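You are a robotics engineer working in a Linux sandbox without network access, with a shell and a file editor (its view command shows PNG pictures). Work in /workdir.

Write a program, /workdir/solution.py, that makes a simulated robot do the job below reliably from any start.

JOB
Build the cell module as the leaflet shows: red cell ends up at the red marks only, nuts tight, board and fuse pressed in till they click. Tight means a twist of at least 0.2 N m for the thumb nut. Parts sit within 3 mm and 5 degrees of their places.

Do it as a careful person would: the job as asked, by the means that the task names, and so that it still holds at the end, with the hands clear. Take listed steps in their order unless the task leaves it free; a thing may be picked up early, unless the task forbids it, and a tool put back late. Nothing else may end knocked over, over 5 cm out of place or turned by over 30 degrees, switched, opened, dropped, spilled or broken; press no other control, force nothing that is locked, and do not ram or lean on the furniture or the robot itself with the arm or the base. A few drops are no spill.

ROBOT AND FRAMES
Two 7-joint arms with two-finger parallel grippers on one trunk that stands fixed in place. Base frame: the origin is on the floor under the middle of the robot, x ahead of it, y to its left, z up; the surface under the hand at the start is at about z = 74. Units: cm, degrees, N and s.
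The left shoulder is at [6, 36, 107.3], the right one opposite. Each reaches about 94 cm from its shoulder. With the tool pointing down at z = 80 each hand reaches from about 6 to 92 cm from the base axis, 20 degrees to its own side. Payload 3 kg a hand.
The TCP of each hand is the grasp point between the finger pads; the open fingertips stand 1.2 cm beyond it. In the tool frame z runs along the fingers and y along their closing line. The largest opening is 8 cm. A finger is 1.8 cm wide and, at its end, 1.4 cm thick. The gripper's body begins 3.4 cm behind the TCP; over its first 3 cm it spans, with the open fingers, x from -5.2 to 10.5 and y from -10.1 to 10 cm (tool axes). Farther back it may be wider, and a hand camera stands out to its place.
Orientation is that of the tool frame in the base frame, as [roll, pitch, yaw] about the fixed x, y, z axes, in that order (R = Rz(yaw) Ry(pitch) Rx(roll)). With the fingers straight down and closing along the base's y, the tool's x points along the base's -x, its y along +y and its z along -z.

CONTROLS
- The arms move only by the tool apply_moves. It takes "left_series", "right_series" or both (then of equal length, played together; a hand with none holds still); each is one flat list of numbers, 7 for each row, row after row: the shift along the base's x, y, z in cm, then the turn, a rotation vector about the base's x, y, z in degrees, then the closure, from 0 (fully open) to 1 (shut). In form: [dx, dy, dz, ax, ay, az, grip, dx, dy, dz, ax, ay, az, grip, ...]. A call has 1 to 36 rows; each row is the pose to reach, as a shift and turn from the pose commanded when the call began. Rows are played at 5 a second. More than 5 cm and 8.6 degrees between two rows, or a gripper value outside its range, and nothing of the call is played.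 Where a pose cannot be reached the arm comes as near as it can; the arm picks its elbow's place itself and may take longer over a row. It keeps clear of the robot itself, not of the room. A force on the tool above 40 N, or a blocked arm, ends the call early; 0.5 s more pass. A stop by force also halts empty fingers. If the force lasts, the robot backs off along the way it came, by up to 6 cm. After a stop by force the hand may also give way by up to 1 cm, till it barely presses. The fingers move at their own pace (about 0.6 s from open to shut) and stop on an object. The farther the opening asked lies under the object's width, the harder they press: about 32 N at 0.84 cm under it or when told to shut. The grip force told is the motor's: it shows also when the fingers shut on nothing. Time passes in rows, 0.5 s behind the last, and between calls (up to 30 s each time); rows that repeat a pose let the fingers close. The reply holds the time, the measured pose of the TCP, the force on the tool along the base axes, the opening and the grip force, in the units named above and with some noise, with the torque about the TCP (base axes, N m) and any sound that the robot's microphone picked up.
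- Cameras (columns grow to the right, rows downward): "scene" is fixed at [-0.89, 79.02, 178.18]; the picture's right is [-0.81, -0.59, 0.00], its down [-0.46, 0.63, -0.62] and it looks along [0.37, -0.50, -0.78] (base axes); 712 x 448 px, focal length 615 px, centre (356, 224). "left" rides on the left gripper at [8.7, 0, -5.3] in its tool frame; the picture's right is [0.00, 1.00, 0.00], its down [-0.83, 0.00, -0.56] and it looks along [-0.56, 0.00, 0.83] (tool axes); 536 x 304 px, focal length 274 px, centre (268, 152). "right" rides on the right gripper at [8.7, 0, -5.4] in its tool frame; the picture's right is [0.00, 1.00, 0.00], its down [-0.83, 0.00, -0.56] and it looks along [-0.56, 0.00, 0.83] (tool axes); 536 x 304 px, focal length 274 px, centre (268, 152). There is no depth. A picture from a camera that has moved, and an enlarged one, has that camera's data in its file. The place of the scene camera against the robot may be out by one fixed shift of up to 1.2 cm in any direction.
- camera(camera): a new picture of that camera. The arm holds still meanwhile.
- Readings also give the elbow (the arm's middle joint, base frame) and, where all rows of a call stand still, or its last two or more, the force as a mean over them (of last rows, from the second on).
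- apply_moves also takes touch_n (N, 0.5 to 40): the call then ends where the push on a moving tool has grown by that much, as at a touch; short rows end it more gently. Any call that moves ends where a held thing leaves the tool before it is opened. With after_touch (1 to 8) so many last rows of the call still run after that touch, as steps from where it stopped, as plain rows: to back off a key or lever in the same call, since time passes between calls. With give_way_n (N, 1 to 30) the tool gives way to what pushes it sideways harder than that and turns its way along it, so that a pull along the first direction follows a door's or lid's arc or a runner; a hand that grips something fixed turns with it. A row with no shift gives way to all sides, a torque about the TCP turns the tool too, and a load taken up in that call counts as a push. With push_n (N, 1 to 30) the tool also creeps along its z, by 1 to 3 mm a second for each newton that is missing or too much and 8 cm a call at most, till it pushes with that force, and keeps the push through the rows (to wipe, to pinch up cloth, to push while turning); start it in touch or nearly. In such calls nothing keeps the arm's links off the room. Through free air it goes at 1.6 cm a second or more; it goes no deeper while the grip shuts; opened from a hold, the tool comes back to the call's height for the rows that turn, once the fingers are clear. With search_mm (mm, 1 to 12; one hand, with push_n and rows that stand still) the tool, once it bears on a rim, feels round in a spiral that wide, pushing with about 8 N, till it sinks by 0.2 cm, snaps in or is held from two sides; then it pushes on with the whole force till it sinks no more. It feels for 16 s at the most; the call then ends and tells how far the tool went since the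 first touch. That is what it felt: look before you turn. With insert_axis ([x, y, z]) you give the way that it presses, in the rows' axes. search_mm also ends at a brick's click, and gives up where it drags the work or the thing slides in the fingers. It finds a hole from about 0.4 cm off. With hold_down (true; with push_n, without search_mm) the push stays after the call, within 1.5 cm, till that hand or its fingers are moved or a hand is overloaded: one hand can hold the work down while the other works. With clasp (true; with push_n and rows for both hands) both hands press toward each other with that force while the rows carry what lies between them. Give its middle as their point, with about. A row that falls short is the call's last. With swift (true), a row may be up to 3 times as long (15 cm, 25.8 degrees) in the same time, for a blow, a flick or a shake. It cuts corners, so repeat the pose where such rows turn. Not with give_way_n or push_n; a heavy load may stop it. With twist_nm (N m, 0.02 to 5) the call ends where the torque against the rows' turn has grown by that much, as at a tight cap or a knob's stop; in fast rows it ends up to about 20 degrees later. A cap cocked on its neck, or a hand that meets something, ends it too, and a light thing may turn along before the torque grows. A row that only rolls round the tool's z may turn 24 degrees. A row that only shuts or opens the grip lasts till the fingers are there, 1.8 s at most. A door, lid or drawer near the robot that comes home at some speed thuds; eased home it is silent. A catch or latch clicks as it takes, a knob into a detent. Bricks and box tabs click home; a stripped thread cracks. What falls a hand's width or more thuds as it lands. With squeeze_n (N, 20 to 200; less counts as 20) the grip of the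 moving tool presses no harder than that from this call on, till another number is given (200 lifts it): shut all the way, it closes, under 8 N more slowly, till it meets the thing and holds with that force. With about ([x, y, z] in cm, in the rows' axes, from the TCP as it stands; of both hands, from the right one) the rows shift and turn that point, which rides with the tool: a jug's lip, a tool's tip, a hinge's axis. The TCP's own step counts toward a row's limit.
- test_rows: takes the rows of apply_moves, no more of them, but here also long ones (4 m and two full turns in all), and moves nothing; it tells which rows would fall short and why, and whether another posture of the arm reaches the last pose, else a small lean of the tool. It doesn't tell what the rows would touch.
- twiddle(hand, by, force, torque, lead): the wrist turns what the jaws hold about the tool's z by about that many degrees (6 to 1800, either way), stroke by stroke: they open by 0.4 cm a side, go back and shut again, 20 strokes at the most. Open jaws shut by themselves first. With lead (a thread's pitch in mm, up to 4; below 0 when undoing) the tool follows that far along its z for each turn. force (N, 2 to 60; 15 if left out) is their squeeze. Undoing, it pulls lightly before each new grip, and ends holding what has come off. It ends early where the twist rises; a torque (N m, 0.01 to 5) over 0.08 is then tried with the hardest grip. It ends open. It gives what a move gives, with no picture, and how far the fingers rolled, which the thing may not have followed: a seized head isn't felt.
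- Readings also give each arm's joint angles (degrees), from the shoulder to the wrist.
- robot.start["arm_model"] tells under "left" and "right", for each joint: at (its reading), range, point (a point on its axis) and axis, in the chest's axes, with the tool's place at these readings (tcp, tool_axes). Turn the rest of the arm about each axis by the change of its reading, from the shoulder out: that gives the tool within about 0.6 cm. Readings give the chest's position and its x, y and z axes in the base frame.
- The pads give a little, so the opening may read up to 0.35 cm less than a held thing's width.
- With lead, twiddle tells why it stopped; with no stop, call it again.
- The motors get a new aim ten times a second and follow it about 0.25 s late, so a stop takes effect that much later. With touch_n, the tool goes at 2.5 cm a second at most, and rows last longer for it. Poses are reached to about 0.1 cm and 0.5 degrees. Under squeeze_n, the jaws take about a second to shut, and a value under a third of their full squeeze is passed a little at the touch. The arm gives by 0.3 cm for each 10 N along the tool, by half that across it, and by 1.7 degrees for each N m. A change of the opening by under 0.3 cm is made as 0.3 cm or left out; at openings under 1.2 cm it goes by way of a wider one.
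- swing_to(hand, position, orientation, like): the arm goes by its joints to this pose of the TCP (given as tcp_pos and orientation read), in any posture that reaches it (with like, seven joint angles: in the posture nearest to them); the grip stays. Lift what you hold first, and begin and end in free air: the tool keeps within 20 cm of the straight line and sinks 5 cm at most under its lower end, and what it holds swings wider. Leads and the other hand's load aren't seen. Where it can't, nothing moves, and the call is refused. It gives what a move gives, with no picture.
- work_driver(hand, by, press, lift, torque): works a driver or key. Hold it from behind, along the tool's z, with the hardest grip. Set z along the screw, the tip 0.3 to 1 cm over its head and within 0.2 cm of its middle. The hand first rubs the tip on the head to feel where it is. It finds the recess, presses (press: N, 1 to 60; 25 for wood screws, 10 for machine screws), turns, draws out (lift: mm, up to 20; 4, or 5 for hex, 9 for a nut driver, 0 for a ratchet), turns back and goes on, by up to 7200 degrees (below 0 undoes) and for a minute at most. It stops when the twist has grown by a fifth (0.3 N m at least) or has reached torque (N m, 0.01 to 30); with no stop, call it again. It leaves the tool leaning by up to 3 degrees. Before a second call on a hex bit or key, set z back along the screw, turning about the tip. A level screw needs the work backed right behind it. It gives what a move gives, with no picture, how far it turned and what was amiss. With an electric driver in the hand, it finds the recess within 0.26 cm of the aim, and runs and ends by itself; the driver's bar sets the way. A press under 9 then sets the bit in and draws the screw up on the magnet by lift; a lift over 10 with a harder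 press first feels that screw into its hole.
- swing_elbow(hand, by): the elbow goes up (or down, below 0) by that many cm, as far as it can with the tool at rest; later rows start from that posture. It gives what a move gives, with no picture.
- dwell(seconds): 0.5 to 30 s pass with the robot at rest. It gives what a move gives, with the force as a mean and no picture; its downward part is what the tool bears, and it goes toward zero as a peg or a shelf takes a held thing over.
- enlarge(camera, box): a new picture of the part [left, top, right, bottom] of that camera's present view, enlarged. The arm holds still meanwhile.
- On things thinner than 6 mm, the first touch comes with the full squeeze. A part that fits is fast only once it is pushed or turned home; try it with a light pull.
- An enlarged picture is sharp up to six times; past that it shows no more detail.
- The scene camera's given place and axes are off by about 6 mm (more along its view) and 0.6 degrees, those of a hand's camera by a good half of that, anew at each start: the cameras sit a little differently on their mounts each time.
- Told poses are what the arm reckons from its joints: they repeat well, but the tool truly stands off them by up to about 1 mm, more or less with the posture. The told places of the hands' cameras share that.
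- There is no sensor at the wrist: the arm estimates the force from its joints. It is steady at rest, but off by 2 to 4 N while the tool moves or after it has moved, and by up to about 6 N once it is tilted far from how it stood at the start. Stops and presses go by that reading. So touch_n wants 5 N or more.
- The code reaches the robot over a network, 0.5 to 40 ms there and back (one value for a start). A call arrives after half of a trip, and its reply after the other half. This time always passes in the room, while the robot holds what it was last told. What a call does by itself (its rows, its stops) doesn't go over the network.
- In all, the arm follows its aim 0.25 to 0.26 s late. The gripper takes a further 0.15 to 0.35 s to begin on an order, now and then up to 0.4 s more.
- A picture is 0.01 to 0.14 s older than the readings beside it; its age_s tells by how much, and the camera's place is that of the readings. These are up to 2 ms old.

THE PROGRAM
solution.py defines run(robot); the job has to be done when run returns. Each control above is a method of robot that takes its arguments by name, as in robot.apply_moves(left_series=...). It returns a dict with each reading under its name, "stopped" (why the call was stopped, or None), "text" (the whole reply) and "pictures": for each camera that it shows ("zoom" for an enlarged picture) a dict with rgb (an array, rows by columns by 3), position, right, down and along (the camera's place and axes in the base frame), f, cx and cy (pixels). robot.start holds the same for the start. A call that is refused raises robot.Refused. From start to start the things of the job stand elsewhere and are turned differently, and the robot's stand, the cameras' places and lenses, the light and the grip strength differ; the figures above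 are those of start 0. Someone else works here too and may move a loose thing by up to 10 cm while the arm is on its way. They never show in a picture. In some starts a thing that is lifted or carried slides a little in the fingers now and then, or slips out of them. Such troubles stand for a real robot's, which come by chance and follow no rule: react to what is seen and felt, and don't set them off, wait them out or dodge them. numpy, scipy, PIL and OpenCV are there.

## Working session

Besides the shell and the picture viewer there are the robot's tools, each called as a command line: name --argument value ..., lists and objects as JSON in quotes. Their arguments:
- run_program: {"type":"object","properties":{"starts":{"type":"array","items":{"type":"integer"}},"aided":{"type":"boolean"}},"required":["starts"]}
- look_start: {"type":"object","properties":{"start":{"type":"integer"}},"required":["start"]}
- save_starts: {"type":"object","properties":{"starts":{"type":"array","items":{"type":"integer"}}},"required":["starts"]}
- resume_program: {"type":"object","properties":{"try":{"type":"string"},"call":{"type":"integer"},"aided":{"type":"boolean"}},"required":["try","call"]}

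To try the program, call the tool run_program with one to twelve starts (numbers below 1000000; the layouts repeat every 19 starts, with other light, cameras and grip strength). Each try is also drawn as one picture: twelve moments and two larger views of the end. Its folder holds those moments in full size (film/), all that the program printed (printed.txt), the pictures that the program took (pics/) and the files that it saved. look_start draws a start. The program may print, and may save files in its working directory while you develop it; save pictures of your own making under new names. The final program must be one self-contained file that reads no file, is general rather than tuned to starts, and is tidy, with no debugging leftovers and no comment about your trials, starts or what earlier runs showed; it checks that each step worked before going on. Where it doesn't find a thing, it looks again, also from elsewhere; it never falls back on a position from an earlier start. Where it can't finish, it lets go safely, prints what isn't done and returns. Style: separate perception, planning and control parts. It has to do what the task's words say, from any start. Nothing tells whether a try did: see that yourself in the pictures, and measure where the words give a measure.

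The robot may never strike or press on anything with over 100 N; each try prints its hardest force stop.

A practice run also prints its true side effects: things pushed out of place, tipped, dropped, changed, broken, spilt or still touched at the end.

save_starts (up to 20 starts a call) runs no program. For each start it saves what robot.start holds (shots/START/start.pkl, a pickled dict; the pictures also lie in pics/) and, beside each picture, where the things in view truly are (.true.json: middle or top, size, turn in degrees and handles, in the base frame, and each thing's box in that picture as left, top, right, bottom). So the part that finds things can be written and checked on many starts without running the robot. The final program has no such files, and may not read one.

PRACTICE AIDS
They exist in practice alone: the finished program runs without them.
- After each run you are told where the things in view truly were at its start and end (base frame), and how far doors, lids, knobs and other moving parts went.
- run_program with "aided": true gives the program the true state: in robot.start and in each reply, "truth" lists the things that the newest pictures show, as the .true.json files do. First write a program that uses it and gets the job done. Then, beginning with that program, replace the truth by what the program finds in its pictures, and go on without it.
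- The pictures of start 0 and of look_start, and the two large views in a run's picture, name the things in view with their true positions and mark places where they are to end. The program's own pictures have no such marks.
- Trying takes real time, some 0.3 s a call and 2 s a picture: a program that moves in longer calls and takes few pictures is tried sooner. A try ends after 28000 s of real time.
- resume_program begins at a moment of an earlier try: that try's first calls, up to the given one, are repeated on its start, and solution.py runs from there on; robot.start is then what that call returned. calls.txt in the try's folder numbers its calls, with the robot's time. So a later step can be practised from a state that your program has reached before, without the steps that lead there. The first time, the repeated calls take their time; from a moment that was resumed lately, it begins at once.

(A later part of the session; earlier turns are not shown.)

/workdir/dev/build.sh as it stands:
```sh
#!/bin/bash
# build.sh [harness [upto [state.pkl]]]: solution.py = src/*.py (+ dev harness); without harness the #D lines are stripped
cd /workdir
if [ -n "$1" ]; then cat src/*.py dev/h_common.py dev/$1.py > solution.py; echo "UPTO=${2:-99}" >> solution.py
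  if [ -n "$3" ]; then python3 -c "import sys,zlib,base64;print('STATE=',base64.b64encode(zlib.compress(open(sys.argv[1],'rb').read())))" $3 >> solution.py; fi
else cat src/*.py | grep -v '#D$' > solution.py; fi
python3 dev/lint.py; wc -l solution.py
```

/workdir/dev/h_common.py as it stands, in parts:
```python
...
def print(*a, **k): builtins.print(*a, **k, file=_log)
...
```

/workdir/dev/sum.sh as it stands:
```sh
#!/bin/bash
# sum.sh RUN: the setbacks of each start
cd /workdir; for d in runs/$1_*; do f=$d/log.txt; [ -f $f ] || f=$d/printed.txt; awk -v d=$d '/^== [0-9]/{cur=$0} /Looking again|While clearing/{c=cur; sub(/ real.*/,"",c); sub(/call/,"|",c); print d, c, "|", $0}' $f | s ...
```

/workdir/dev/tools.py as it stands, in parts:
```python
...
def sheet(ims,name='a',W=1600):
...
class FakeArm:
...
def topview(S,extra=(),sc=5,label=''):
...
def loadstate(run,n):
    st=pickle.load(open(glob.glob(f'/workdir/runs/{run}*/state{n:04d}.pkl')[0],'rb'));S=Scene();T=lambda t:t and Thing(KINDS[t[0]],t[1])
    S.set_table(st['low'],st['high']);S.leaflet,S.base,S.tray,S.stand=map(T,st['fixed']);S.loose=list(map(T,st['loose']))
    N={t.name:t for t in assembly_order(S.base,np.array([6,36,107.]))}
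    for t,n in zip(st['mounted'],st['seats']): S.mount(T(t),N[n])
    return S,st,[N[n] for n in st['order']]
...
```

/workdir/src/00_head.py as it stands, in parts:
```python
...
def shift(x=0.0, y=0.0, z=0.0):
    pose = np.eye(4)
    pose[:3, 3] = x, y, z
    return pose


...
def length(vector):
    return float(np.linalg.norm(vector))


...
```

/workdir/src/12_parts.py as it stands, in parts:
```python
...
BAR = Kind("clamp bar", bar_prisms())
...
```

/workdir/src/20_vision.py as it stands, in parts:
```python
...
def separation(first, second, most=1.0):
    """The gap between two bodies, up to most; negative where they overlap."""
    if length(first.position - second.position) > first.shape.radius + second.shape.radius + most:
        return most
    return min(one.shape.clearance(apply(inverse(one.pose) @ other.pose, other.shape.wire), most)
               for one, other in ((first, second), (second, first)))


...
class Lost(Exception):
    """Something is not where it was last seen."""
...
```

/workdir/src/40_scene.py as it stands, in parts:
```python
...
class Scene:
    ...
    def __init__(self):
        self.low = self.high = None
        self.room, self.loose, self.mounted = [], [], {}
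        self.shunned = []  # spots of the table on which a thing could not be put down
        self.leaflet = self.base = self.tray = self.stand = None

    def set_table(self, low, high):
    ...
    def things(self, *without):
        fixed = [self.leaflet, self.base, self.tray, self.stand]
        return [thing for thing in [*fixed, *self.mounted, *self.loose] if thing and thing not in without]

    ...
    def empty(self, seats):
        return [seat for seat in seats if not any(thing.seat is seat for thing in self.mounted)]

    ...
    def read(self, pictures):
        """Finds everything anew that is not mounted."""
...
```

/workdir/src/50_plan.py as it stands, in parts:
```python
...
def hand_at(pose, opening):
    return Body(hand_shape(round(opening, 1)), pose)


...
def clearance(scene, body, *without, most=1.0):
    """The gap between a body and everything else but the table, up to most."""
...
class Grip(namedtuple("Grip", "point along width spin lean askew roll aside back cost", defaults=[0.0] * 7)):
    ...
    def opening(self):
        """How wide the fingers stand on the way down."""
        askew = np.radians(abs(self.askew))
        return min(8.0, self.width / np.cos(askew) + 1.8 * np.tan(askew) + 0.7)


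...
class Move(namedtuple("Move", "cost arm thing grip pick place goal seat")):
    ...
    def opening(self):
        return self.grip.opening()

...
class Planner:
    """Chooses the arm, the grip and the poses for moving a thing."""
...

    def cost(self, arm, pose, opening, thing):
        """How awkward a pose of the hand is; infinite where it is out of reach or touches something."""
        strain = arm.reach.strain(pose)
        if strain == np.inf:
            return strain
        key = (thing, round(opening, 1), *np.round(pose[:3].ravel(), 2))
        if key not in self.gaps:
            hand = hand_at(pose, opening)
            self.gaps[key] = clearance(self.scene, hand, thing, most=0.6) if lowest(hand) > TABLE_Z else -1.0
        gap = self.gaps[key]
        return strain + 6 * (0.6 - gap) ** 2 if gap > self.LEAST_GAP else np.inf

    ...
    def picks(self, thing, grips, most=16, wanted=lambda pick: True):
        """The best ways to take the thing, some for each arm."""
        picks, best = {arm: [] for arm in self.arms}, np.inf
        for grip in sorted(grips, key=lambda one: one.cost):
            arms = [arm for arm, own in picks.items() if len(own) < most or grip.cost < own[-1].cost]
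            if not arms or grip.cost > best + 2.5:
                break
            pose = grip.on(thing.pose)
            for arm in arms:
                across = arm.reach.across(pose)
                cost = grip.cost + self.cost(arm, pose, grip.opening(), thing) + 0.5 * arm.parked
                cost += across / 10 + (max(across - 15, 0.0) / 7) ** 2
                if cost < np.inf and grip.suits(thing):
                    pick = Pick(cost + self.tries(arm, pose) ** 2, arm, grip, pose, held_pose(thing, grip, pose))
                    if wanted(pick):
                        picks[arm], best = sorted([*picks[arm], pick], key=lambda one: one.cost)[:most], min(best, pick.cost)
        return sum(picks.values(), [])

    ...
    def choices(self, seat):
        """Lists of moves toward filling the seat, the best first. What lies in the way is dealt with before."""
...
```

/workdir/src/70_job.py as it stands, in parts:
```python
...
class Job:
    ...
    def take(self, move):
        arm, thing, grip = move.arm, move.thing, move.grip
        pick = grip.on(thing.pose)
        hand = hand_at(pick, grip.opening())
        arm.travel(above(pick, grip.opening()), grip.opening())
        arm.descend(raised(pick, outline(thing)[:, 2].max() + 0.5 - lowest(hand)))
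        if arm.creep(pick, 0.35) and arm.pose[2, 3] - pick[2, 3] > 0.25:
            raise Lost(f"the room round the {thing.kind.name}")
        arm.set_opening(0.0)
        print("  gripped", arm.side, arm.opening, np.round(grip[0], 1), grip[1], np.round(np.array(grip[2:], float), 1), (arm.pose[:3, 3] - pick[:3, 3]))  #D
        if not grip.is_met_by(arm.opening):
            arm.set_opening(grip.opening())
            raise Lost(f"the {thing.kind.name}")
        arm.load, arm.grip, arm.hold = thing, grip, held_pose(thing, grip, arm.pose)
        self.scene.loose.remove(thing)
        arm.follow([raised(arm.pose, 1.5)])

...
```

```bash
cd /workdir && cut -c1-200 runs/082_start76/log.txt | grep -v "shares\|^ *\[.*\]$" | head -40; sed -n '/== 15  clamp/,/== 16/p' runs/075_start68/log.txt | cut -c1-220 | grep -v "shares\|loose" | head -40
```

```text
== 0  cell 7 of the long row call 94 real 0
  strange 0.0  [1]  look cell 3 share 0.65 [-0.29 -0.07  0.25] [55.93  6.69 75.28] 90 [0.63]
  gripped left 7.02 [0. 0. 0.] 2 [ 7.  90.  -5.5 -0.  -0.   0.   0.   1. ] [-0.01 -0.05 -0.03]
  strange 0.0  put down False -0.002997466469210508
== 0  cell 7 of the long row call 122 real 52
  strange 0.0  [3]  look cell 1 share 0.86 [-0.13 -0.01 -0.04] [46.5  31.23 77.86] 0 [0.4]
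  gripped left 2.04 [0.  0.  3.4] None [  2.1 -45.    0.    0.    0.    0.    0.    0. ] [-0.04  0.02  0.03]
  seat False -0.01 [-0.9, -0.1, 3.3] [0.01 0.  ]
== 1  cell 6 of the long row call 147 real 85
  strange 0.0  [8]  look cell 1 share 0.74 [-0.13  0.01 -0.02] [42.55 26.2  77.87] 180 [0.25]
  gripped left 2.05 [ 0.   0.  -3.4] None [  2.1 -60.    0.    0.    0.    0.    0.    0. ] [ 0.04  0.05 -0.02]
  seat False -0.00 [-1.5, -0.2, 3.3] [0.06 0.02]
== 15  clamp bar call 495 real 857
  strange 0.0  [78]  look clamp bar 1 share 0.96 [-0.05 -0.02 -0.01] [ 57.   -37.53  73.98] 0 [0.73 0.73 0.78]
   call 506 apply_moves STOP stopped in row 8 (right hand): touch | sound None
Looking again for the room round the clamp bar.
== recover 1 call 506
  [79]  inspect 2 0.85 short strip [-0.01  0.04 -0.02  1.53 -0.18 -0.08]
  [80]  inspect 2 0.87 long strip [ 0.02  0.03 -0.02  1.09 -0.07 -0.01]
== 15  clamp bar call 543 real 912
  strange 0.0  [81]  look clamp bar 1 share 0.95 [-0.04 -0.03  0.  ] [ 57.   -37.54  73.98] 0 [0.6  0.6  0.73]
   call 551 apply_moves STOP stopped in row 6 (right hand): touch | sound None
Looking again for the room round the clamp bar.
== recover 2 call 551
  [82]  inspect 2 0.85 short strip [-0.01  0.04 -0.05  2.   -0.3  -0.16]
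  [83]  inspect 2 0.85 long strip [ 0.02  0.04 -0.05  1.23 -0.12  0.03]
== 15  clamp bar call 588 real 962
  strange 0.0  [84]  look clamp bar 1 share 0.95 [-0.03 -0.05 -0.03] [ 57.   -37.54  73.97] 0 [0.66 0.66 0.78]
   call 596 apply_moves STOP stopped in row 7 (right hand): touch | sound None
Looking again for the room round the clamp bar.
== recover 3 call 596
  [85]  inspect 2 0.86 short strip [-0.01  0.05 -0.04  2.18 -0.23 -0.11]
  [86]  inspect 2 0.86 long strip [ 0.02  0.04 -0.06  1.32 -0.15  0.  ]
== 15  clamp bar call 635 real 1011
  strange 0.0  [87]  look clamp bar 1 share 0.97 [-0.04 -0.04  0.01] [ 57.03 -37.55  73.99] 0 [0.73 0.73 0.78]
  gripped right 4.76 [-2.   0.   1.3] 0 [  4.8 180.    0.    0.    0.    0.    0.    0.5] [-0.03  0.    0.04]
  [88]  place base 2 0.76 [-0.02  0.02 -0.02 -0.   -0.01 -0.06]
  [89]  hold 0.86 [-0.04 -0.01  0.06] [ 0.01 -0.82 -0.19]
  seat False 0.01 [-1.4, -0.8, 5.1] [0.02 0.05]
  [90]  inspect 2 0.82 clamp bar [-0.04  0.06 -0.06  0.55  0.02  0.1 ]
== 16  first nut call 667 real 1037
```

```bash
cd /workdir && grep -n "^50[3-7] \|^55[01] \|^59[56] \|^64[0-5] " runs/075_start68/joints.txt | cut -c1-170; cat > dev/t_tmp.py <<'E'
exec(open('/workdir/dev/tools.py').read())
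import re
S,st,seats=loadstate('075_start68',495)
print(S.low,S.high)
J={int(l.split()[0]):l for l in open('/workdir/runs/075_start68/joints.txt')}
ims=[]
for n in (506,551,596,643):
    if n not in J: continue
    m=re.findall(r'\[.*?\]',J[n]);p=shift(*eval(m[2]));p[:3,:3]=Rotation.from_euler('xyz',eval(m[3]),degrees=True).as_matrix()
    h=hand_at(p,5.5);print(n,p[:3,3],[(t.kind.name,round(separation(h,t,3),2)) for t in S.things() if separation(h,t,3)<3],[round(separation(h,r,3),2) for r in S.room])
    ims.append(topview(S,[h],sc=6,label=n))
sheet(ims)
E
python3 dev/t_tmp.py; ls runs/075_start68/pics | sed -n '1,3p;150,160p'; grep -n "^49[6-9] \|^50[0-7] " runs/075_start68/calls.txt
```

```text
281:504 apply_moves right [-10.1, 13.2, 10.2, 135.2, -4.6, 32.2, -86.1] [21.18, -37.2, 136.21] [57.02, -35.59, 87.16] [179.6, -0.1, -90.1]
282:505 apply_moves right [-8.0, 26.8, 7.2, 133.5, -9.2, 20.1, -82.7] [27.49, -38.0, 131.81] [57.08, -35.51, 77.86] [-180.0, 0.1, -90.1]
283:506 apply_moves right [-7.5, 29.2, 6.5, 133.1, -10.2, 17.8, -82.4] [28.51, -38.0, 130.9] [56.99, -35.55, 76.26] [-179.7, 0.0, -89.7]
284:507 apply_moves left [-12.2, 5.9, -5.1, 106.2, 0.8, 67.6, -17.7] [17.01, 39.1, 137.9] [62.43, 53.28, 110.44] [-179.9, 0.3, 179.9]
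302:550 apply_moves right [-15.7, 27.3, 11.8, 133.4, -16.0, 20.3, -80.1] [27.32, -40.19, 131.7] [56.99, -37.54, 77.78] [-179.9, -0.1, -90.0]
303:551 apply_moves right [-15.0, 29.4, 10.8, 132.8, -16.9, 18.9, -79.5] [28.19, -40.29, 130.91] [56.98, -37.57, 76.46] [-179.9, -0.1, -90.1]
322:595 apply_moves right [-17.7, 27.4, 11.6, 133.0, -15.2, 20.8, -83.2] [27.2, -41.0, 131.62] [57.08, -39.53, 77.84] [179.9, 0.0, -89.9]
323:596 apply_moves right [-16.9, 29.5, 10.6, 132.6, -16.3, 18.6, -82.3] [28.09, -41.1, 130.81] [57.03, -39.51, 76.4] [-179.6, 0.0, -89.8]
343:641 apply_moves right [-17.4, 13.5, 17.3, 135.6, -7.8, 31.6, -83.9] [21.1, -38.11, 136.2] [57.04, -35.53, 87.2] [-179.8, -0.1, -90.0]
344:642 apply_moves right [-13.6, 27.4, 12.0, 133.2, -15.3, 21.0, -78.9] [27.5, -39.4, 131.69] [57.0, -35.54, 77.77] [179.7, 0.1, -89.6]
345:643 apply_moves right [-12.3, 31.1, 10.3, 132.0, -16.9, 18.4, -77.7] [29.1, -39.49, 130.21] [56.99, -35.54, 75.37] [179.7, 0.1, -89.6]
346:644 apply_moves right [-12.2, 31.1, 10.2, 132.0, -16.8, 18.4, -77.5] [29.1, -39.49, 130.21] [56.98, -35.54, 75.36] [179.7, 0.1, -89.9]
347:645 apply_moves right [-13.2, 28.7, 11.4, 132.9, -15.9, 19.9, -78.2] [28.1, -39.49, 131.1] [56.93, -35.57, 76.86] [179.7, 0.1, -89.9]
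[ 35. -60.] [88.333 43.   ]
506 [ 56.99 -35.55  76.26] [('clamp bar', np.float64(0.29)), ('board', np.float64(0.13))] [np.float64(3.0), np.float64(3.0), np.float64(3.0)]
551 [ 56.98 -37.57  76.46] [('clamp bar', np.float64(0.36)), ('board', np.float64(0.08))] [np.float64(3.0), np.float64(3.0), np.float64(3.0)]
596 [ 57.03 -39.51  76.4 ] [('fuse stand', np.float64(1.65)), ('clamp bar', np.float64(0.33)), ('board', np.float64(0.01))] [np.float64(3.0), np.float64(3.0), np.float64(3.0)]
643 [ 56.99 -35.54  75.37] [('clamp bar', np.float64(0.27)), ('board', np.float64(0.14))] [np.float64(3.0), np.float64(3.0), np.float64(3.0)]
000_left.json
000_left.png
000_right.json
299_zoom.png
302_zoom.json
302_zoom.png
309_zoom.json
309_zoom.png
313_left.json
313_left.png
314_zoom.json
314_zoom.png
324_zoom.json
324_zoom.png
496:496 774.3 s apply_moves
497:497 775.2 s swing_to
498:498 775.3 s test_rows
499:499 775.3 s test_rows
500:500 778.9 s apply_moves
501:501 778.9 s camera
502:502 778.9 s enlarge
503:503 779.5 s test_rows
504:504 780.7 s apply_moves
505:505 785.0 s apply_moves
506:506 787.0 s apply_moves
507:507 787.8 s apply_moves
```

View /workdir/v/a.png

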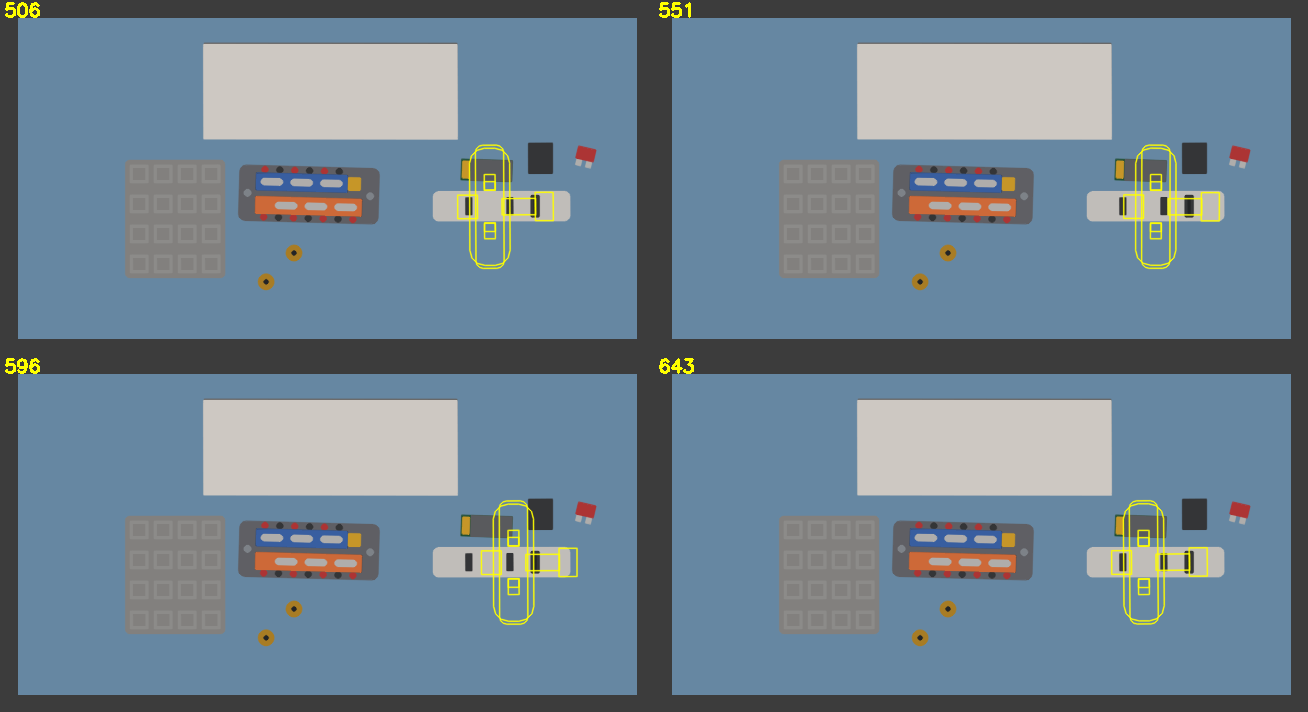

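```bash
cd /workdir && python3 - <<'E'
import sys;sys.path.insert(0,'/workdir/dev');from ed import *
sub('40','''        self.shunned = []  # spots of the table on which a thing could not be put down
''','''        self.shunned = []  # spots of the table on which a thing could not be put down
        self.cramped = []  # places of things beside which the fingers met something
''')
sub('50','''    def cost(self, arm, pose, opening, thing):
''','''    def cost(self, arm, pose, opening, thing, spare=0.0):
''')
sub('50','if gap > self.LEAST_GAP else np.inf','if gap > self.LEAST_GAP + spare else np.inf')
sub('50','''        picks, best = {arm: [] for arm in self.arms}, np.inf
''','''        picks, best = {arm: [] for arm in self.arms}, np.inf
        spare = 0.08 * min(3, sum(length(thing.position - place) < 1.0 for place in self.scene.cramped))
''')
sub('50','self.cost(arm, pose, grip.opening(), thing) + 0.5','self.cost(arm, pose, grip.opening(), thing, spare) + 0.5')
sub('70','''            raise Lost(f"the room round the {thing.kind.name}")
''','''            self.scene.cramped.append(thing.position)
            raise Lost(f"the room round the {thing.kind.name}")
''')
E
cat > dev/t_tmp.py <<'E'
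exec(open('/workdir/dev/tools.py').read())
S,st,seats=loadstate('075_start68',495);arms=[FakeArm(s) for s in('left','right')]
seat=S.empty(seats)[0];t=[t for t in S.loose if t.kind is BAR][0]
for k in range(4):
    t0=time.time();ms=sorted(next(m for m in Planner(S,arms,[]).choices(seat) if m),key=lambda m:m.cost);m=ms[0]
    print(k,m.thing.kind.name,m.seat and m.seat.name,m.grip,round(clearance(S,hand_at(m.pick,m.opening()),m.thing),2),round(time.time()-t0))
    S.cramped.append(t.position)
E
python3 dev/t_tmp.py; dev/build.sh h2
```

```text
0 clamp bar clamp bar Grip(point=(-2, 0, 1.33), along=0, width=4.82, spin=180, lean=0.0, askew=0.0, roll=0.0, aside=0.0, back=0.0, cost=0.5) 0.09 0
1 clamp bar None Grip(point=array([3.6, 0. , 0.5]), along=1, width=4.82, spin=np.int64(90), lean=np.float64(0.0), askew=np.float64(-0.0), roll=np.float64(0.0), aside=np.float64(-0.0), back=np.float64(0.0), cost=np.float64(1.5)) 1.0 1
2 clamp bar None Grip(point=array([3.6, 0. , 0.5]), along=1, width=4.82, spin=np.int64(90), lean=np.float64(0.0), askew=np.float64(-0.0), roll=np.float64(0.0), aside=np.float64(-0.0), back=np.float64(0.0), cost=np.float64(1.5)) 1.0 1
3 clamp bar None Grip(point=array([3.6, 0. , 0.5]), along=1, width=4.82, spin=np.int64(90), lean=np.float64(0.0), askew=np.float64(-0.0), roll=np.float64(0.0), aside=np.float64(-0.0), back=np.float64(0.0), cost=np.float64(1.5)) 1.0 1
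UNDEFINED PRE in run 2628
2651 solution.py
```

run_program --starts '[79,80,81,82,83,84,85,86,87,88,89,90]' --aided true

```text
start 79: the program ran to its end; ended at 1604 s after 867 calls; force stops 0; side effects: none; picture: runs/083_start79/film.png
truly, at the start (base frame, cm): battery base middle [50.6, -13.9, 79.4], turned 83.0 degrees; battery cell middle [47.5, 14.0, 77.9], turned 90.0 degrees; battery cell middle [37.5, 10.0, 77.9], turned 137.0 degrees; battery cell middle [59.9, 12.2, 75.0], turned 92.0 degrees; battery cell middle [42.5, 14.0, 77.9], turned -129.0 degrees; battery cell middle [31.2, 19.1, 77.5], turned -4.0 degrees; battery cell middle [47.5, 6.0, 77.9], turned -35.0 degrees; battery cell middle [42.5, 6.0, 77.9], turned 12.0 degrees; battery cell middle [42.6, 27.0, 77.5], turned -7.0 degrees; battery cell middle [37.5, 6.0, 77.9], turned 106.0 degrees; battery cell middle [51.1, 1.1, 77.5], turned -9.0 degrees; battery cell middle [42.5, 10.0, 77.9], turned -160.0 degrees; battery cell middle [37.5, 14.0, 77.9], turned -113.0 degrees; battery cell middle [47.5, 18.0, 77.9], turned -66.0 degrees; long contact strip middle [34.6, -24.9, 74.7], turned -122.0 degrees; short contact strip middle [33.6, -44.4, 74.7], turned -105.0 degrees
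truly, at the end (base frame, cm): battery base middle [50.5, -14.3, 79.4], turned 82.0 degrees; battery cell middle [48.8, -11.6, 78.2], turned -109.0 degrees; battery cell middle [47.9, -19.0, 78.2], turned -152.0 degrees; battery cell middle [48.2, -16.6, 78.2], turned -42.0 degrees; battery cell middle [47.5, -21.5, 78.2], turned 12.0 degrees; battery cell middle [49.2, -9.2, 78.2], turned -168.0 degrees; battery cell middle [48.5, -14.1, 78.2], turned -90.0 degrees; long contact strip middle [52.4, -14.6, 81.9], turned 82.0 degrees; short contact strip middle [48.3, -15.3, 81.8], turned -98.0 degrees; clamp bar middle [50.4, -14.4, 83.6], turned 82.0 degrees; thumb nut middle [49.0, -24.4, 84.2], turned -84.0 degrees; thumb nut middle [51.9, -4.2, 84.1], turned 123.0 degrees; protection board middle [50.1, -16.3, 84.4], turned 82.0 degrees; fuse middle [51.3, -8.8, 85.0], turned 81.0 degrees; fuse block middle [55.0, -49.0, 74.8], turned -90.0 degrees; door middle [82.2, 90.0, 99.9], turned to 0.0 degrees (shut 0.0, open 100.0)
truly, parts that move: door turns from 0 (shut) to 100 (open) degrees: 0 at the start, 0 to 0 on the way, 0 at the end
END call 867 real 1352 recoveries 0 []

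start 80: the program ran to its end; ended at 1410 s after 789 calls; force stops 0; side effects: none; picture: runs/083_start80/film.png
truly, at the start (base frame, cm): battery base middle [65.0, -2.4, 79.4], turned -86.0 degrees; battery cell middle [58.2, 27.6, 77.9], turned 97.0 degrees; battery cell middle [48.8, 22.3, 77.9], turned 144.0 degrees; battery cell middle [63.7, 24.2, 77.9], turned -169.0 degrees; battery cell middle [53.2, 26.9, 77.9], turned -122.0 degrees; battery cell middle [47.8, 30.3, 77.9], turned -75.0 degrees; battery cell middle [59.2, 19.6, 77.9], turned -28.0 degrees; battery cell middle [51.4, 9.8, 77.5], turned 142.0 degrees; battery cell middle [77.1, 31.4, 77.5], turned -56.0 degrees; battery cell middle [49.3, 18.4, 77.9], turned 113.0 degrees; battery cell middle [64.2, 20.2, 77.9], turned 160.0 degrees; battery cell middle [53.7, 23.0, 77.9], turned -153.0 degrees; battery cell middle [48.3, 26.3, 77.9], turned -106.0 degrees; battery cell middle [57.7, 31.5, 77.9], turned -59.0 degrees; long contact strip middle [43.9, -15.6, 74.7], turned -92.0 degrees; short contact strip middle [54.0, -27.7, 74.7], turned 109.0 degrees
truly, at the end (base frame, cm): battery base middle [65.0, -2.4, 79.4], turned -86.0 degrees; battery cell middle [63.2, -5.0, 78.2], turned 71.0 degrees; battery cell middle [62.8, 2.4, 78.2], turned 133.0 degrees; battery cell middle [63.6, -9.9, 78.2], turned 165.0 degrees; battery cell middle [66.7, 2.6, 78.2], turned -39.0 degrees; battery cell middle [62.6, 4.9, 78.2], turned 147.0 degrees; battery cell middle [66.5, 5.2, 78.2], turned -67.0 degrees; battery cell middle [63.1, -2.6, 78.2], turned 102.0 degrees; battery cell middle [63.4, -7.5, 78.2], turned -179.0 degrees; battery cell middle [62.9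, -0.1, 78.2], turned -132.0 degrees; long contact strip middle [63.1, -2.5, 81.8], turned -87.0 degrees; short contact strip middle [66.9, -1.0, 81.8], turned 93.0 degrees; clamp bar middle [65.1, -2.3, 83.6], turned -86.0 degrees; thumb nut middle [65.7, -12.6, 84.1], turned 28.0 degrees; thumb nut middle [64.4, 7.8, 84.1], turned -176.0 degrees; protection board middle [65.0, -0.3, 84.4], turned -86.0 degrees
END call 789 real 1167 recoveries 0 []

start 81: the program ran to its end; ended at 1924 s after 1041 calls; force stops 0; side effects: none; picture: runs/083_start81/film.png
truly, at the start (base frame, cm): battery base middle [64.6, 0.7, 79.4], turned -94.0 degrees; battery cell middle [61.7, 28.4, 77.9], turned 94.0 degrees; battery cell middle [52.1, 23.7, 77.9], turned 141.0 degrees; battery cell middle [67.0, 24.8, 77.9], turned -172.0 degrees; battery cell middle [56.8, 28.0, 77.9], turned -125.0 degrees; battery cell middle [51.8, 38.4, 77.5], turned 172.0 degrees; battery cell middle [62.4, 20.4, 77.9], turned -31.0 degrees; battery cell middle [57.4, 20.1, 77.9], turned 16.0 degrees; battery cell middle [60.0, 41.5, 77.5], turned -128.0 degrees; battery cell middle [52.4, 19.7, 77.9], turned 110.0 degrees; battery cell middle [67.3, 20.8, 77.9], turned 157.0 degrees; battery cell middle [57.1, 24.0, 77.9], turned -156.0 degrees; battery cell middle [47.4, 38.9, 77.5], turned -84.0 degrees; battery cell middle [61.4, 32.4, 77.9], turned -62.0 degrees; long contact strip middle [46.0, -27.3, 74.7], turned 89.0 degrees; short contact strip middle [52.5, -31.5, 74.7], turned -99.0 degrees
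truly, at the end (base frame, cm): battery base middle [64.4, 0.5, 79.4], turned -94.0 degrees; battery cell middle [63.1, 8.0, 78.2], turned 75.0 degrees; battery cell middle [62.9, 5.6, 78.2], turned -144.0 degrees; battery cell middle [62.7, 3.2, 78.2], turned 139.0 degrees; battery cell middle [62.2, -4.3, 78.2], turned -50.0 degrees; battery cell middle [62.4, -1.7, 78.2], turned -3.0 degrees; battery cell middle [61.9, -6.8, 78.2], turned 140.0 degrees; battery cell middle [62.5, 0.6, 78.2], turned -174.0 degrees; battery cell middle [66.9, 7.8, 78.2], turned -15.0 degrees; battery cell middle [66.7, 5.3, 78.2], turned -82.0 degrees; long contact strip middle [62.5, 0.7, 81.9], turned -94.0 degrees; short contact strip middle [66.5, 1.6, 81.8], turned -94.0 degrees; clamp bar middle [64.5, 0.6, 83.6], turned -94.0 degrees; thumb nut middle [63.7, -9.6, 84.1], turned -105.0 degrees; thumb nut middle [65.2, 10.7, 84.1], turned -21.0 degrees; protection board middle [64.7, 2.6, 84.4], turned -94.0 degrees
END call 1041 real 1635 recoveries 3 []

start 82: the program ran to its end; ended at 1713 s after 916 calls; force stops 0; side effects: none; picture: runs/083_start82/film.png
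truly, at the start (base frame, cm): battery base middle [55.1, -6.0, 79.4], turned 6.0 degrees; battery cell middle [62.5, 29.0, 77.9], turned 90.0 degrees; battery cell middle [52.5, 25.0, 77.9], turned 137.0 degrees; battery cell middle [67.5, 25.0, 77.9], turned -176.0 degrees; battery cell middle [57.5, 29.0, 77.9], turned -129.0 degrees; battery cell middle [54.8, 39.6, 77.5], turned 161.0 degrees; battery cell middle [62.5, 21.0, 77.9], turned -35.0 degrees; battery cell middle [57.5, 21.0, 77.9], turned 12.0 degrees; battery cell middle [73.9, 35.5, 77.5], turned -115.0 degrees; battery cell middle [52.5, 21.0, 77.9], turned 106.0 degrees; battery cell middle [64.7, 7.3, 77.5], turned -76.0 degrees; battery cell middle [57.5, 25.0, 77.9], turned -160.0 degrees; battery cell middle [44.6, 23.1, 77.5], turned 164.0 degrees; battery cell middle [62.5, 33.0, 77.9], turned -66.0 degrees; long contact strip middle [49.7, -23.1, 74.7], turned -106.0 degrees; short contact strip middle [62.0, -42.0, 74.7], turned -3.0 degrees
truly, at the end (base frame, cm): battery base middle [54.8, -6.1, 79.4], turned 5.0 degrees; battery cell middle [47.2, -4.9, 78.2], turned 65.0 degrees; battery cell middle [52.2, -4.3, 78.2], turned 144.0 degrees; battery cell middle [54.6, -4.2, 78.2], turned 175.0 degrees; battery cell middle [57.1, -3.9, 78.2], turned -140.0 degrees; battery cell middle [49.7, -4.6, 78.2], turned 48.0 degrees; battery cell middle [62.4, -7.3, 78.2], turned -71.0 degrees; battery cell middle [59.6, -3.7, 78.2], turned -119.0 degrees; long contact strip middle [55.0, -8.0, 81.9], turned 6.0 degrees; short contact strip middle [53.4, -4.2, 81.8], turned 5.0 degrees; clamp bar middle [54.8, -6.0, 83.6], turned 5.0 degrees; thumb nut middle [65.0, -5.1, 84.1], turned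 -22.0 degrees; thumb nut middle [44.6, -7.0, 84.2], turned 33.0 degrees; protection board middle [52.8, -6.2, 84.4], turned 5.0 degrees; fuse middle [60.4, -5.4, 85.1], turned 5.0 degrees; orange shop t-shirt middle [76.3, -74.9, 78.6], its own corners (two of the hem, then the upper outer ends) [[87.8, -75.5, 74.7], [74.6, -77.3, 74.6], [86.3, -64.8, 75.1], [83.4, -81.8, 74.6]], the middle of its top edge [63.0, -72.2, 74.8], 13% lying open
END call 916 real 1342 recoveries 3 []

start 83: the program ran to its end; ended at 1558 s after 871 calls; force stops 1, the hardest at 45 N; side effects: none; picture: runs/083_start83/film.png
truly, at the start (base frame, cm): battery base middle [62.2, -0.9, 79.4], turned -109.0 degrees; battery cell middle [62.2, 30.6, 77.9], turned 95.0 degrees; battery cell middle [52.6, 25.7, 77.9], turned 142.0 degrees; battery cell middle [67.5, 27.0, 77.9], turned -171.0 degrees; battery cell middle [57.2, 30.1, 77.9], turned -124.0 degrees; battery cell middle [45.4, 23.2, 77.5], turned -165.0 degrees; battery cell middle [62.9, 22.6, 77.9], turned -30.0 degrees; battery cell middle [58.9, 16.1, 77.5], turned -46.0 degrees; battery cell middle [66.8, 35.0, 77.9], turned 64.0 degrees; battery cell middle [52.9, 21.7, 77.9], turned 111.0 degrees; battery cell middle [66.8, 15.3, 77.5], turned 127.0 degrees; battery cell middle [57.6, 26.1, 77.9], turned -155.0 degrees; battery cell middle [45.3, 28.3, 77.5], turned 112.0 degrees; battery cell middle [61.9, 34.5, 77.9], turned -61.0 degrees; long contact strip middle [45.7, -31.2, 74.7], turned -88.0 degrees; short contact strip middle [52.3, -28.0, 74.7], turned 88.0 degrees
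truly, at the end (base frame, cm): battery base middle [62.3, -0.9, 79.4], turned -109.0 degrees; battery cell middle [63.0, 6.8, 78.2], turned 77.0 degrees; battery cell middle [61.3, 2.1, 78.2], turned 170.0 degrees; battery cell middle [59.7, -2.6, 78.2], turned 175.0 degrees; battery cell middle [60.5, -0.2, 78.2], turned -50.0 degrees; battery cell middle [58.0, -7.2, 78.2], turned -66.0 degrees; battery cell middle [66.6, 5.6, 78.2], turned 55.0 degrees; battery cell middle [58.9, -4.9, 78.2], turned 86.0 degrees; battery cell middle [62.2, 4.4, 78.2], turned -174.0 degrees; battery cell middle [62.5, -6.2, 78.2], turned -96.0 degrees; long contact strip middle [60.6, -0.2, 81.8], turned -110.0 degrees; short contact strip middle [64.6, -0.3, 81.8], turned 71.0 degrees; clamp bar middle [62.4, -0.9, 83.6], turned -109.0 degrees; thumb nut middle [59.0, -10.5, 84.1], turned -45.0 degrees; thumb nut middle [65.7, 8.8, 84.1], turned 68.0 degrees; protection board middle [63.1, 1.0, 84.4], turned -109.0 degrees
END call 871 real 1276 recoveries 3 []

start 84: the program ran to its end; ended at 1565 s after 894 calls; force stops 0; side effects: none; picture: runs/083_start84/film.png
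truly, at the start (base frame, cm): battery base middle [59.1, -10.1, 79.4], turned 76.0 degrees; battery cell middle [54.9, 20.9, 77.9], turned 83.0 degrees; battery cell middle [44.4, 18.2, 77.9], turned 130.0 degrees; battery cell middle [71.2, 16.3, 77.5], turned 174.0 degrees; battery cell middle [49.9, 21.5, 77.9], turned -136.0 degrees; battery cell middle [45.4, 26.1, 77.9], turned -89.0 degrees; battery cell middle [53.9, 13.0, 77.9], turned -42.0 degrees; battery cell middle [48.7, -0.2, 77.5], turned -171.0 degrees; battery cell middle [75.9, 16.8, 77.5], turned 142.0 degrees; battery cell middle [43.9, 14.2, 77.9], turned 99.0 degrees; battery cell middle [57.4, 6.0, 77.5], turned 142.0 degrees; battery cell middle [49.4, 17.6, 77.9], turned -167.0 degrees; battery cell middle [44.9, 22.1, 77.9], turned -120.0 degrees; battery cell middle [55.4, 24.9, 77.9], turned -73.0 degrees; long contact strip middle [42.0, -19.9, 74.7], turned 76.0 degrees; short contact strip middle [45.0, -35.0, 74.7], turned 6.0 degrees
truly, at the end (base frame, cm): battery base middle [59.1, -10.1, 79.4], turned 75.0 degrees; battery cell middle [55.3, -16.8, 78.2], turned 53.0 degrees; battery cell middle [58.4, -4.9, 78.2], turned 115.0 degrees; battery cell middle [61.6, -8.2, 78.2], turned 159.0 degrees; battery cell middle [55.9, -14.5, 78.2], turned -166.0 degrees; battery cell middle [56.6, -12.1, 78.2], turned -119.0 degrees; battery cell middle [61.0, -10.7, 78.2], turned -56.0 degrees; battery cell middle [59.2, -17.8, 78.2], turned 175.0 degrees; battery cell middle [57.8, -7.2, 78.2], turned 123.0 degrees; battery cell middle [59.7, -15.5, 78.2], turned 84.0 degrees; battery cell middle [60.4, -13.1, 78.2], turned 127.0 degrees; battery cell middle [62.2, -5.9, 78.2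], turned 178.0 degrees; battery cell middle [62.9, -3.5, 78.2], turned -135.0 degrees; battery cell middle [57.2, -9.7, 78.2], turned -103.0 degrees; long contact strip middle [61.0, -10.7, 81.9], turned 75.0 degrees; short contact strip middle [56.9, -10.8, 81.8], turned 75.0 degrees
END call 894 real 1306 recoveries 1 []

start 85: the program ran to its end; ended at 2348 s after 1275 calls; force stops 0; side effects: none; picture: runs/083_start85/film.png
truly, at the start (base frame, cm): battery base middle [60.4, -12.4, 79.4], turned -82.0 degrees; battery cell middle [53.6, 27.3, 77.5], turned 33.0 degrees; battery cell middle [49.0, 10.9, 77.9], turned 142.0 degrees; battery cell middle [63.9, 12.3, 77.9], turned -171.0 degrees; battery cell middle [53.6, 15.3, 77.9], turned -124.0 degrees; battery cell middle [46.1, 31.9, 77.5], turned 157.0 degrees; battery cell middle [59.3, 7.8, 77.9], turned -30.0 degrees; battery cell middle [54.3, 7.3, 77.9], turned 17.0 degrees; battery cell middle [59.6, 31.1, 77.5], turned 133.0 degrees; battery cell middle [49.4, 6.9, 77.9], turned 111.0 degrees; battery cell middle [64.3, 8.3, 77.9], turned 158.0 degrees; battery cell middle [54.0, 11.3, 77.9], turned -155.0 degrees; battery cell middle [48.6, 14.8, 77.9], turned -108.0 degrees; battery cell middle [58.2, 19.8, 77.9], turned -61.0 degrees; long contact strip middle [42.2, -22.9, 74.7], turned 98.0 degrees; short contact strip middle [46.5, -41.0, 74.7], turned 131.0 degrees
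truly, at the end (base frame, cm): battery base middle [60.4, -12.4, 79.4], turned -82.0 degrees; battery cell middle [61.4, -4.8, 78.2], turned -29.0 degrees; battery cell middle [58.6, -12.7, 78.2], turned 135.0 degrees; battery cell middle [62.0, -9.7, 78.2], turned 159.0 degrees; battery cell middle [61.7, -7.2, 78.2], turned -146.0 degrees; battery cell middle [62.7, -14.6, 78.2], turned 116.0 degrees; battery cell middle [57.9, -7.8, 78.2], turned -37.0 degrees; battery cell middle [59.6, -20.1, 78.2], turned 26.0 degrees; battery cell middle [58.2, -10.2, 78.2], turned 89.0 degrees; battery cell middle [59.3, -17.5, 78.2], turned 88.0 degrees; battery cell middle [57.4, -5.4, 78.2], turned -149.0 degrees; battery cell middle [58.9, -15.1, 78.2], turned -130.0 degrees; battery cell middle [62.4, -12.2, 78.2], turned -83.0 degrees; long contact strip middle [58.5, -12.7, 81.9], turned -82.0 degrees; short contact strip middle [62.3, -10.9, 81.8], turned -82.0 degrees; clamp bar middle [60.4, -12.4, 83.6], turned -82.0 degrees
END call 1275 real 1984 recoveries 9 []

start 86: the program ran to its end; ended at 1662 s after 918 calls; force stops 0; side effects: none; picture: runs/083_start86/film.png
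truly, at the start (base frame, cm): battery base middle [56.4, 0.8, 79.4], turned -89.0 degrees; battery cell middle [52.5, 29.0, 77.9], turned 90.0 degrees; battery cell middle [42.5, 25.0, 77.9], turned 137.0 degrees; battery cell middle [65.7, 29.8, 77.5], turned -83.0 degrees; battery cell middle [47.5, 29.0, 77.9], turned -129.0 degrees; battery cell middle [42.5, 33.0, 77.9], turned -82.0 degrees; battery cell middle [52.5, 21.0, 77.9], turned -35.0 degrees; battery cell middle [43.0, 5.5, 77.5], turned -69.0 degrees; battery cell middle [59.0, 38.5, 77.5], turned -173.0 degrees; battery cell middle [42.5, 21.0, 77.9], turned 106.0 degrees; battery cell middle [58.2, 15.3, 77.5], turned 56.0 degrees; battery cell middle [47.5, 25.0, 77.9], turned -160.0 degrees; battery cell middle [42.5, 29.0, 77.9], turned -113.0 degrees; battery cell middle [52.5, 33.0, 77.9], turned -66.0 degrees; long contact strip middle [38.3, -32.0, 74.7], turned 86.0 degrees; short contact strip middle [44.5, -10.9, 74.7], turned -90.0 degrees
truly, at the end (base frame, cm): battery base middle [56.4, 0.7, 79.4], turned -88.0 degrees; battery cell middle [54.7, -6.8, 78.2], turned 62.0 degrees; battery cell middle [54.5, 0.6, 78.2], turned 125.0 degrees; battery cell middle [54.5, 3.1, 78.2], turned -119.0 degrees; battery cell middle [54.4, 5.6, 78.2], turned -157.0 degrees; battery cell middle [58.3, 3.3, 78.2], turned -110.0 degrees; battery cell middle [58.2, 5.7, 78.2], turned -38.0 degrees; battery cell middle [54.6, -1.8, 78.2], turned -66.0 degrees; battery cell middle [58.4, -1.8, 78.2], turned 144.0 degrees; battery cell middle [54.7, -4.4, 78.2], turned 93.0 degrees; battery cell middle [58.1, 8.2, 78.2], turned 43.0 degrees; battery cell middle [58.4, 0.7, 78.2], turned -174.0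 degrees; battery cell middle [54.3, 8.1, 78.2], turned -126.0 degrees; long contact strip middle [54.6, 0.6, 81.8], turned -88.0 degrees; short contact strip middle [58.4, 2.0, 81.8], turned -88.0 degrees; clamp bar middle [56.5, 0.7, 83.6], turned -88.0 degrees
END call 918 real 1414 recoveries 3 []

start 87: the program ran to its end; ended at 1646 s after 937 calls; force stops 0; side effects: none; picture: runs/083_start87/film.png
truly, at the start (base frame, cm): battery base middle [59.1, -5.3, 79.4], turned -92.0 degrees; battery cell middle [65.4, 29.6, 77.5], turned 48.0 degrees; battery cell middle [47.5, 15.0, 77.9], turned 137.0 degrees; battery cell middle [69.6, 17.1, 75.0], turned 90.0 degrees; battery cell middle [52.5, 19.0, 77.9], turned -129.0 degrees; battery cell middle [54.9, 32.5, 77.5], turned -102.0 degrees; battery cell middle [57.5, 11.0, 77.9], turned -35.0 degrees; battery cell middle [52.5, 11.0, 77.9], turned 12.0 degrees; battery cell middle [73.0, 21.4, 77.5], turned -46.0 degrees; battery cell middle [47.5, 11.0, 77.9], turned 106.0 degrees; battery cell middle [62.5, 11.0, 77.9], turned 153.0 degrees; battery cell middle [52.5, 15.0, 77.9], turned -160.0 degrees; battery cell middle [38.8, 18.3, 77.5], turned 73.0 degrees; battery cell middle [57.5, 23.0, 77.9], turned -66.0 degrees; long contact strip middle [45.4, -22.9, 74.7], turned 52.0 degrees; short contact strip middle [46.4, -42.1, 74.7], turned 91.0 degrees
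truly, at the end (base frame, cm): battery base middle [59.3, -5.4, 79.4], turned -91.0 degrees; battery cell middle [57.4, -2.9, 78.2], turned 16.0 degrees; battery cell middle [61.4, 2.0, 78.2], turned -154.0 degrees; battery cell middle [57.4, -0.5, 78.2], turned -145.0 degrees; battery cell middle [57.3, -10.4, 78.2], turned -51.0 degrees; battery cell middle [57.5, 2.0, 78.2], turned 11.0 degrees; battery cell middle [57.3, -7.8, 78.2], turned -77.0 degrees; battery cell middle [57.2, -12.8, 78.2], turned 122.0 degrees; battery cell middle [57.3, -5.4, 78.2], turned -175.0 degrees; long contact strip middle [57.3, -5.4, 81.9], turned -91.0 degrees; short contact strip middle [61.3, -4.2, 81.8], turned 88.0 degrees; clamp bar middle [59.4, -5.4, 83.6], turned -91.0 degrees; thumb nut middle [59.1, -15.6, 84.1], turned -118.0 degrees; thumb nut middle [59.5, 4.8, 84.2], turned 155.0 degrees; protection board middle [59.4, -3.4, 84.4], turned -91.0 degrees; fuse middle [59.3, -11.0, 85.1], turned 89.0 degrees
END call 937 real 1374 recoveries 2 []

start 88: the program ran to its end; ended at 1680 s after 945 calls; force stops 0; side effects: none; picture: runs/083_start88/film.png
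truly, at the start (base frame, cm): battery base middle [64.8, -13.6, 79.4], turned -95.0 degrees; battery cell middle [63.3, 14.4, 77.9], turned 87.0 degrees; battery cell middle [53.1, 10.9, 77.9], turned 134.0 degrees; battery cell middle [68.1, 10.2, 77.9], turned -179.0 degrees; battery cell middle [58.3, 14.6, 77.9], turned -132.0 degrees; battery cell middle [52.6, 26.7, 77.5], turned -144.0 degrees; battery cell middle [62.9, 6.4, 77.9], turned -38.0 degrees; battery cell middle [57.9, 6.6, 77.9], turned 9.0 degrees; battery cell middle [73.0, 26.4, 77.5], turned -113.0 degrees; battery cell middle [53.0, 6.9, 77.9], turned 103.0 degrees; battery cell middle [69.8, 0.1, 75.5], turned -150.0 degrees; battery cell middle [58.1, 10.6, 77.9], turned -163.0 degrees; battery cell middle [48.3, 19.5, 77.5], turned -33.0 degrees; battery cell middle [63.5, 18.4, 77.9], turned -69.0 degrees; long contact strip middle [45.2, -42.6, 74.7], turned -81.0 degrees; short contact strip middle [46.3, -24.8, 74.7], turned 134.0 degrees
truly, at the end (base frame, cm): battery base middle [64.7, -13.6, 79.4], turned -95.0 degrees; battery cell middle [63.0, -10.9, 78.2], turned 68.0 degrees; battery cell middle [66.3, -18.7, 78.2], turned 99.0 degrees; battery cell middle [63.4, -6.0, 78.2], turned 162.0 degrees; battery cell middle [62.4, -18.4, 78.2], turned -56.0 degrees; battery cell middle [62.2, -20.8, 78.2], turned -10.0 degrees; battery cell middle [63.2, -8.5, 78.2], turned 99.0 degrees; battery cell middle [62.8, -13.5, 78.2], turned 178.0 degrees; battery cell middle [62.6, -15.9, 78.2], turned -52.0 degrees; long contact strip middle [62.8, -13.4, 81.9], turned -95.0 degrees; short contact strip middle [66.8, -12.5, 81.8], turned 86.0 degrees; clamp bar middle [64.8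, -13.6, 83.6], turned -95.0 degrees; thumb nut middle [65.5, -3.4, 84.2], turned 0.0 degrees; thumb nut middle [63.9, -23.8, 84.1], turned -179.0 degrees; protection board middle [65.0, -11.6, 84.4], turned -94.0 degrees; fuse middle [64.5, -19.2, 85.0], turned -94.0 degrees
END call 945 real 1414 recoveries 2 []

start 89: the program ran to its end; ended at 1420 s after 765 calls; force stops 0; side effects: none; picture: runs/083_start89/film.png
truly, at the start (base frame, cm): battery base middle [53.3, -3.6, 79.4], turned 2.0 degrees; battery cell middle [49.2, 42.8, 77.5], turned -23.0 degrees; battery cell middle [46.1, 21.9, 77.9], turned 137.0 degrees; battery cell middle [61.1, 21.9, 77.9], turned -176.0 degrees; battery cell middle [51.1, 25.9, 77.9], turned -129.0 degrees; battery cell middle [40.7, 39.8, 77.5], turned 31.0 degrees; battery cell middle [56.1, 17.9, 77.9], turned -35.0 degrees; battery cell middle [51.1, 17.9, 77.9], turned 12.0 degrees; battery cell middle [60.9, 42.0, 77.5], turned -121.0 degrees; battery cell middle [46.1, 17.9, 77.9], turned 106.0 degrees; battery cell middle [67.2, 28.7, 77.5], turned -24.0 degrees; battery cell middle [51.1, 21.9, 77.9], turned -160.0 degrees; battery cell middle [46.1, 25.9, 77.9], turned -113.0 degrees; battery cell middle [56.1, 29.9, 77.9], turned -66.0 degrees; long contact strip middle [40.9, -29.5, 74.7], turned 79.0 degrees; short contact strip middle [48.2, -24.2, 74.7], turned -89.0 degrees
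truly, at the end (base frame, cm): battery base middle [53.3, -3.5, 79.4], turned 3.0 degrees; battery cell middle [53.2, -1.6, 78.2], turned 94.0 degrees; battery cell middle [60.8, -5.2, 78.2], turned 171.0 degrees; battery cell middle [48.5, -5.7, 78.2], turned -171.0 degrees; battery cell middle [45.9, -1.9, 78.2], turned -27.0 degrees; battery cell middle [55.7, -1.5, 78.2], turned -1.0 degrees; battery cell middle [50.8, -1.7, 78.2], turned -148.0 degrees; battery cell middle [48.3, -1.8, 78.2], turned 108.0 degrees; battery cell middle [53.4, -5.5, 78.2], turned 158.0 degrees; battery cell middle [51.0, -5.7, 78.2], turned -155.0 degrees; battery cell middle [58.3, -1.4, 78.2], turned -93.0 degrees; long contact strip middle [53.4, -5.5, 81.8], turned 3.0 degrees; short contact strip middle [52.0, -1.7, 81.8], turned 2.0 degrees; clamp bar middle [53.3, -3.5, 83.6], turned 3.0 degrees; thumb nut middle [63.5, -3.1, 84.1], turned -117.0 degrees; thumb nut middle [43.2, -4.0, 84.1], turned 78.0 degrees
END call 765 real 1125 recoveries 0 []

start 90: the program ran to its end; ended at 1520 s after 857 calls; force stops 0; side effects: none; picture: runs/083_start90/film.png
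truly, at the start (base frame, cm): battery base middle [46.4, -4.3, 79.4], turned -86.0 degrees; battery cell middle [49.9, 34.9, 77.5], turned 118.0 degrees; battery cell middle [37.5, 20.0, 77.9], turned 137.0 degrees; battery cell middle [52.5, 20.0, 77.9], turned -176.0 degrees; battery cell middle [42.5, 24.0, 77.9], turned -129.0 degrees; battery cell middle [36.6, 39.7, 77.5], turned -169.0 degrees; battery cell middle [47.5, 16.0, 77.9], turned -35.0 degrees; battery cell middle [34.3, 9.2, 77.5], turned 30.0 degrees; battery cell middle [61.9, 30.5, 77.5], turned -41.0 degrees; battery cell middle [37.5, 16.0, 77.9], turned 106.0 degrees; battery cell middle [60.9, 25.3, 77.5], turned -74.0 degrees; battery cell middle [42.5, 20.0, 77.9], turned -160.0 degrees; battery cell middle [37.5, 24.0, 77.9], turned -113.0 degrees; battery cell middle [47.5, 28.0, 77.9], turned -66.0 degrees; long contact strip middle [32.4, -33.7, 74.7], turned -94.0 degrees; short contact strip middle [41.3, -30.1, 74.7], turned -93.0 degrees
truly, at the end (base frame, cm): battery base middle [46.4, -4.4, 79.4], turned -86.0 degrees; battery cell middle [44.2, -2.0, 78.2], turned 158.0 degrees; battery cell middle [44.1, 0.4, 78.2], turned -155.0 degrees; battery cell middle [47.8, 3.1, 78.2], turned 150.0 degrees; battery cell middle [44.5, -4.5, 78.2], turned -60.0 degrees; battery cell middle [45.0, -12.0, 78.2], turned 19.0 degrees; battery cell middle [43.9, 2.9, 78.2], turned -81.0 degrees; battery cell middle [44.7, -6.9, 78.2], turned -114.0 degrees; battery cell middle [44.9, -9.5, 78.2], turned 174.0 degrees; long contact strip middle [44.5, -4.5, 81.9], turned -86.0 degrees; short contact strip middle [48.3, -3.0, 81.8], turned -86.0 degrees; clamp bar middle [46.4,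 -4.3, 83.6], turned -86.0 degrees; thumb nut middle [47.1, -14.5, 84.1], turned 163.0 degrees; thumb nut middle [45.7, 5.8, 84.2], turned 168.0 degrees; protection board middle [46.3, -2.3, 84.4], turned -86.0 degrees; fuse middle [47.0, -9.9, 85.1], turned -87.0 degrees
END call 857 real 1317 recoveries 2 []
```

```bash
cd /workdir && dev/sum.sh 083
```

```text
81 == 0 cell 7 of the long row | 60 | the cell, which slipped out of the fingers. 
81 == 8 cell 5 of the short row | 291 | the cell, which slipped out of the fingers. 
81 == 10 cell 3 of the short row | 380 | the cell, which slipped out of the fingers. 
82 == 5 cell 2 of the long row | 180 | the cell, which slipped out of the fingers. 
82 == 7 cell 6 of the short row | 270 | the cell, which slipped out of the fingers. 
82 == 18 board | 775 | strange 2.2 a thing that was moved. 
83 == 8 cell 5 of the short row | 252 | the cell, which slipped out of the fingers. 
83 == 18 board | 710 | the board, which slipped out of the fingers. 
83 == 19 fuse | 787 | the way of the right arm, which was held up. 
84 == 14 orange strip | 444 | the room round the long strip. 
85 == 2 cell 5 of the long row | 111 | the cell, which slipped out of the fingers. 
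85 == 4 cell 3 of the long row | 203 | the cell, which slipped out of the fingers. 
85 == 4 cell 3 of the long row | 242 | the seat of the cell 3 of the long row. 
85 == 13 blue strip | 581 | the short strip, which slipped out of the fingers. 
85 == 13 blue strip | 635 | the room round the short strip. 
85 == 13 blue strip | 667 | a way to take the short strip. x3
85 == 13 blue strip | 771 | the short strip in the other hand. 
86 == 1 cell 6 of the long row | 84 | the cell, which slipped out of the fingers. 
86 == 3 cell 4 of the long row | 170 | the cell, which slipped out of the fingers. 
86 == 7 cell 6 of the short row | 306 | the seat of the cell 6 of the short row. 
87 == 15 clamp bar | 500 | the room round the clamp bar. 
87 == 15 clamp bar | 568 | strange 5.6 a thing that was moved. 
88 == 18 board | 728 | what the right hand met on its way down. 
88 == 19 fuse | 810 | what the right hand met on its way down. 
90 == 7 cell 6 of the short row | 230 | the cell, which slipped out of the fingers. 
90 == 17 second nut | 563 | the nut, which slipped out of the fingers. 
```

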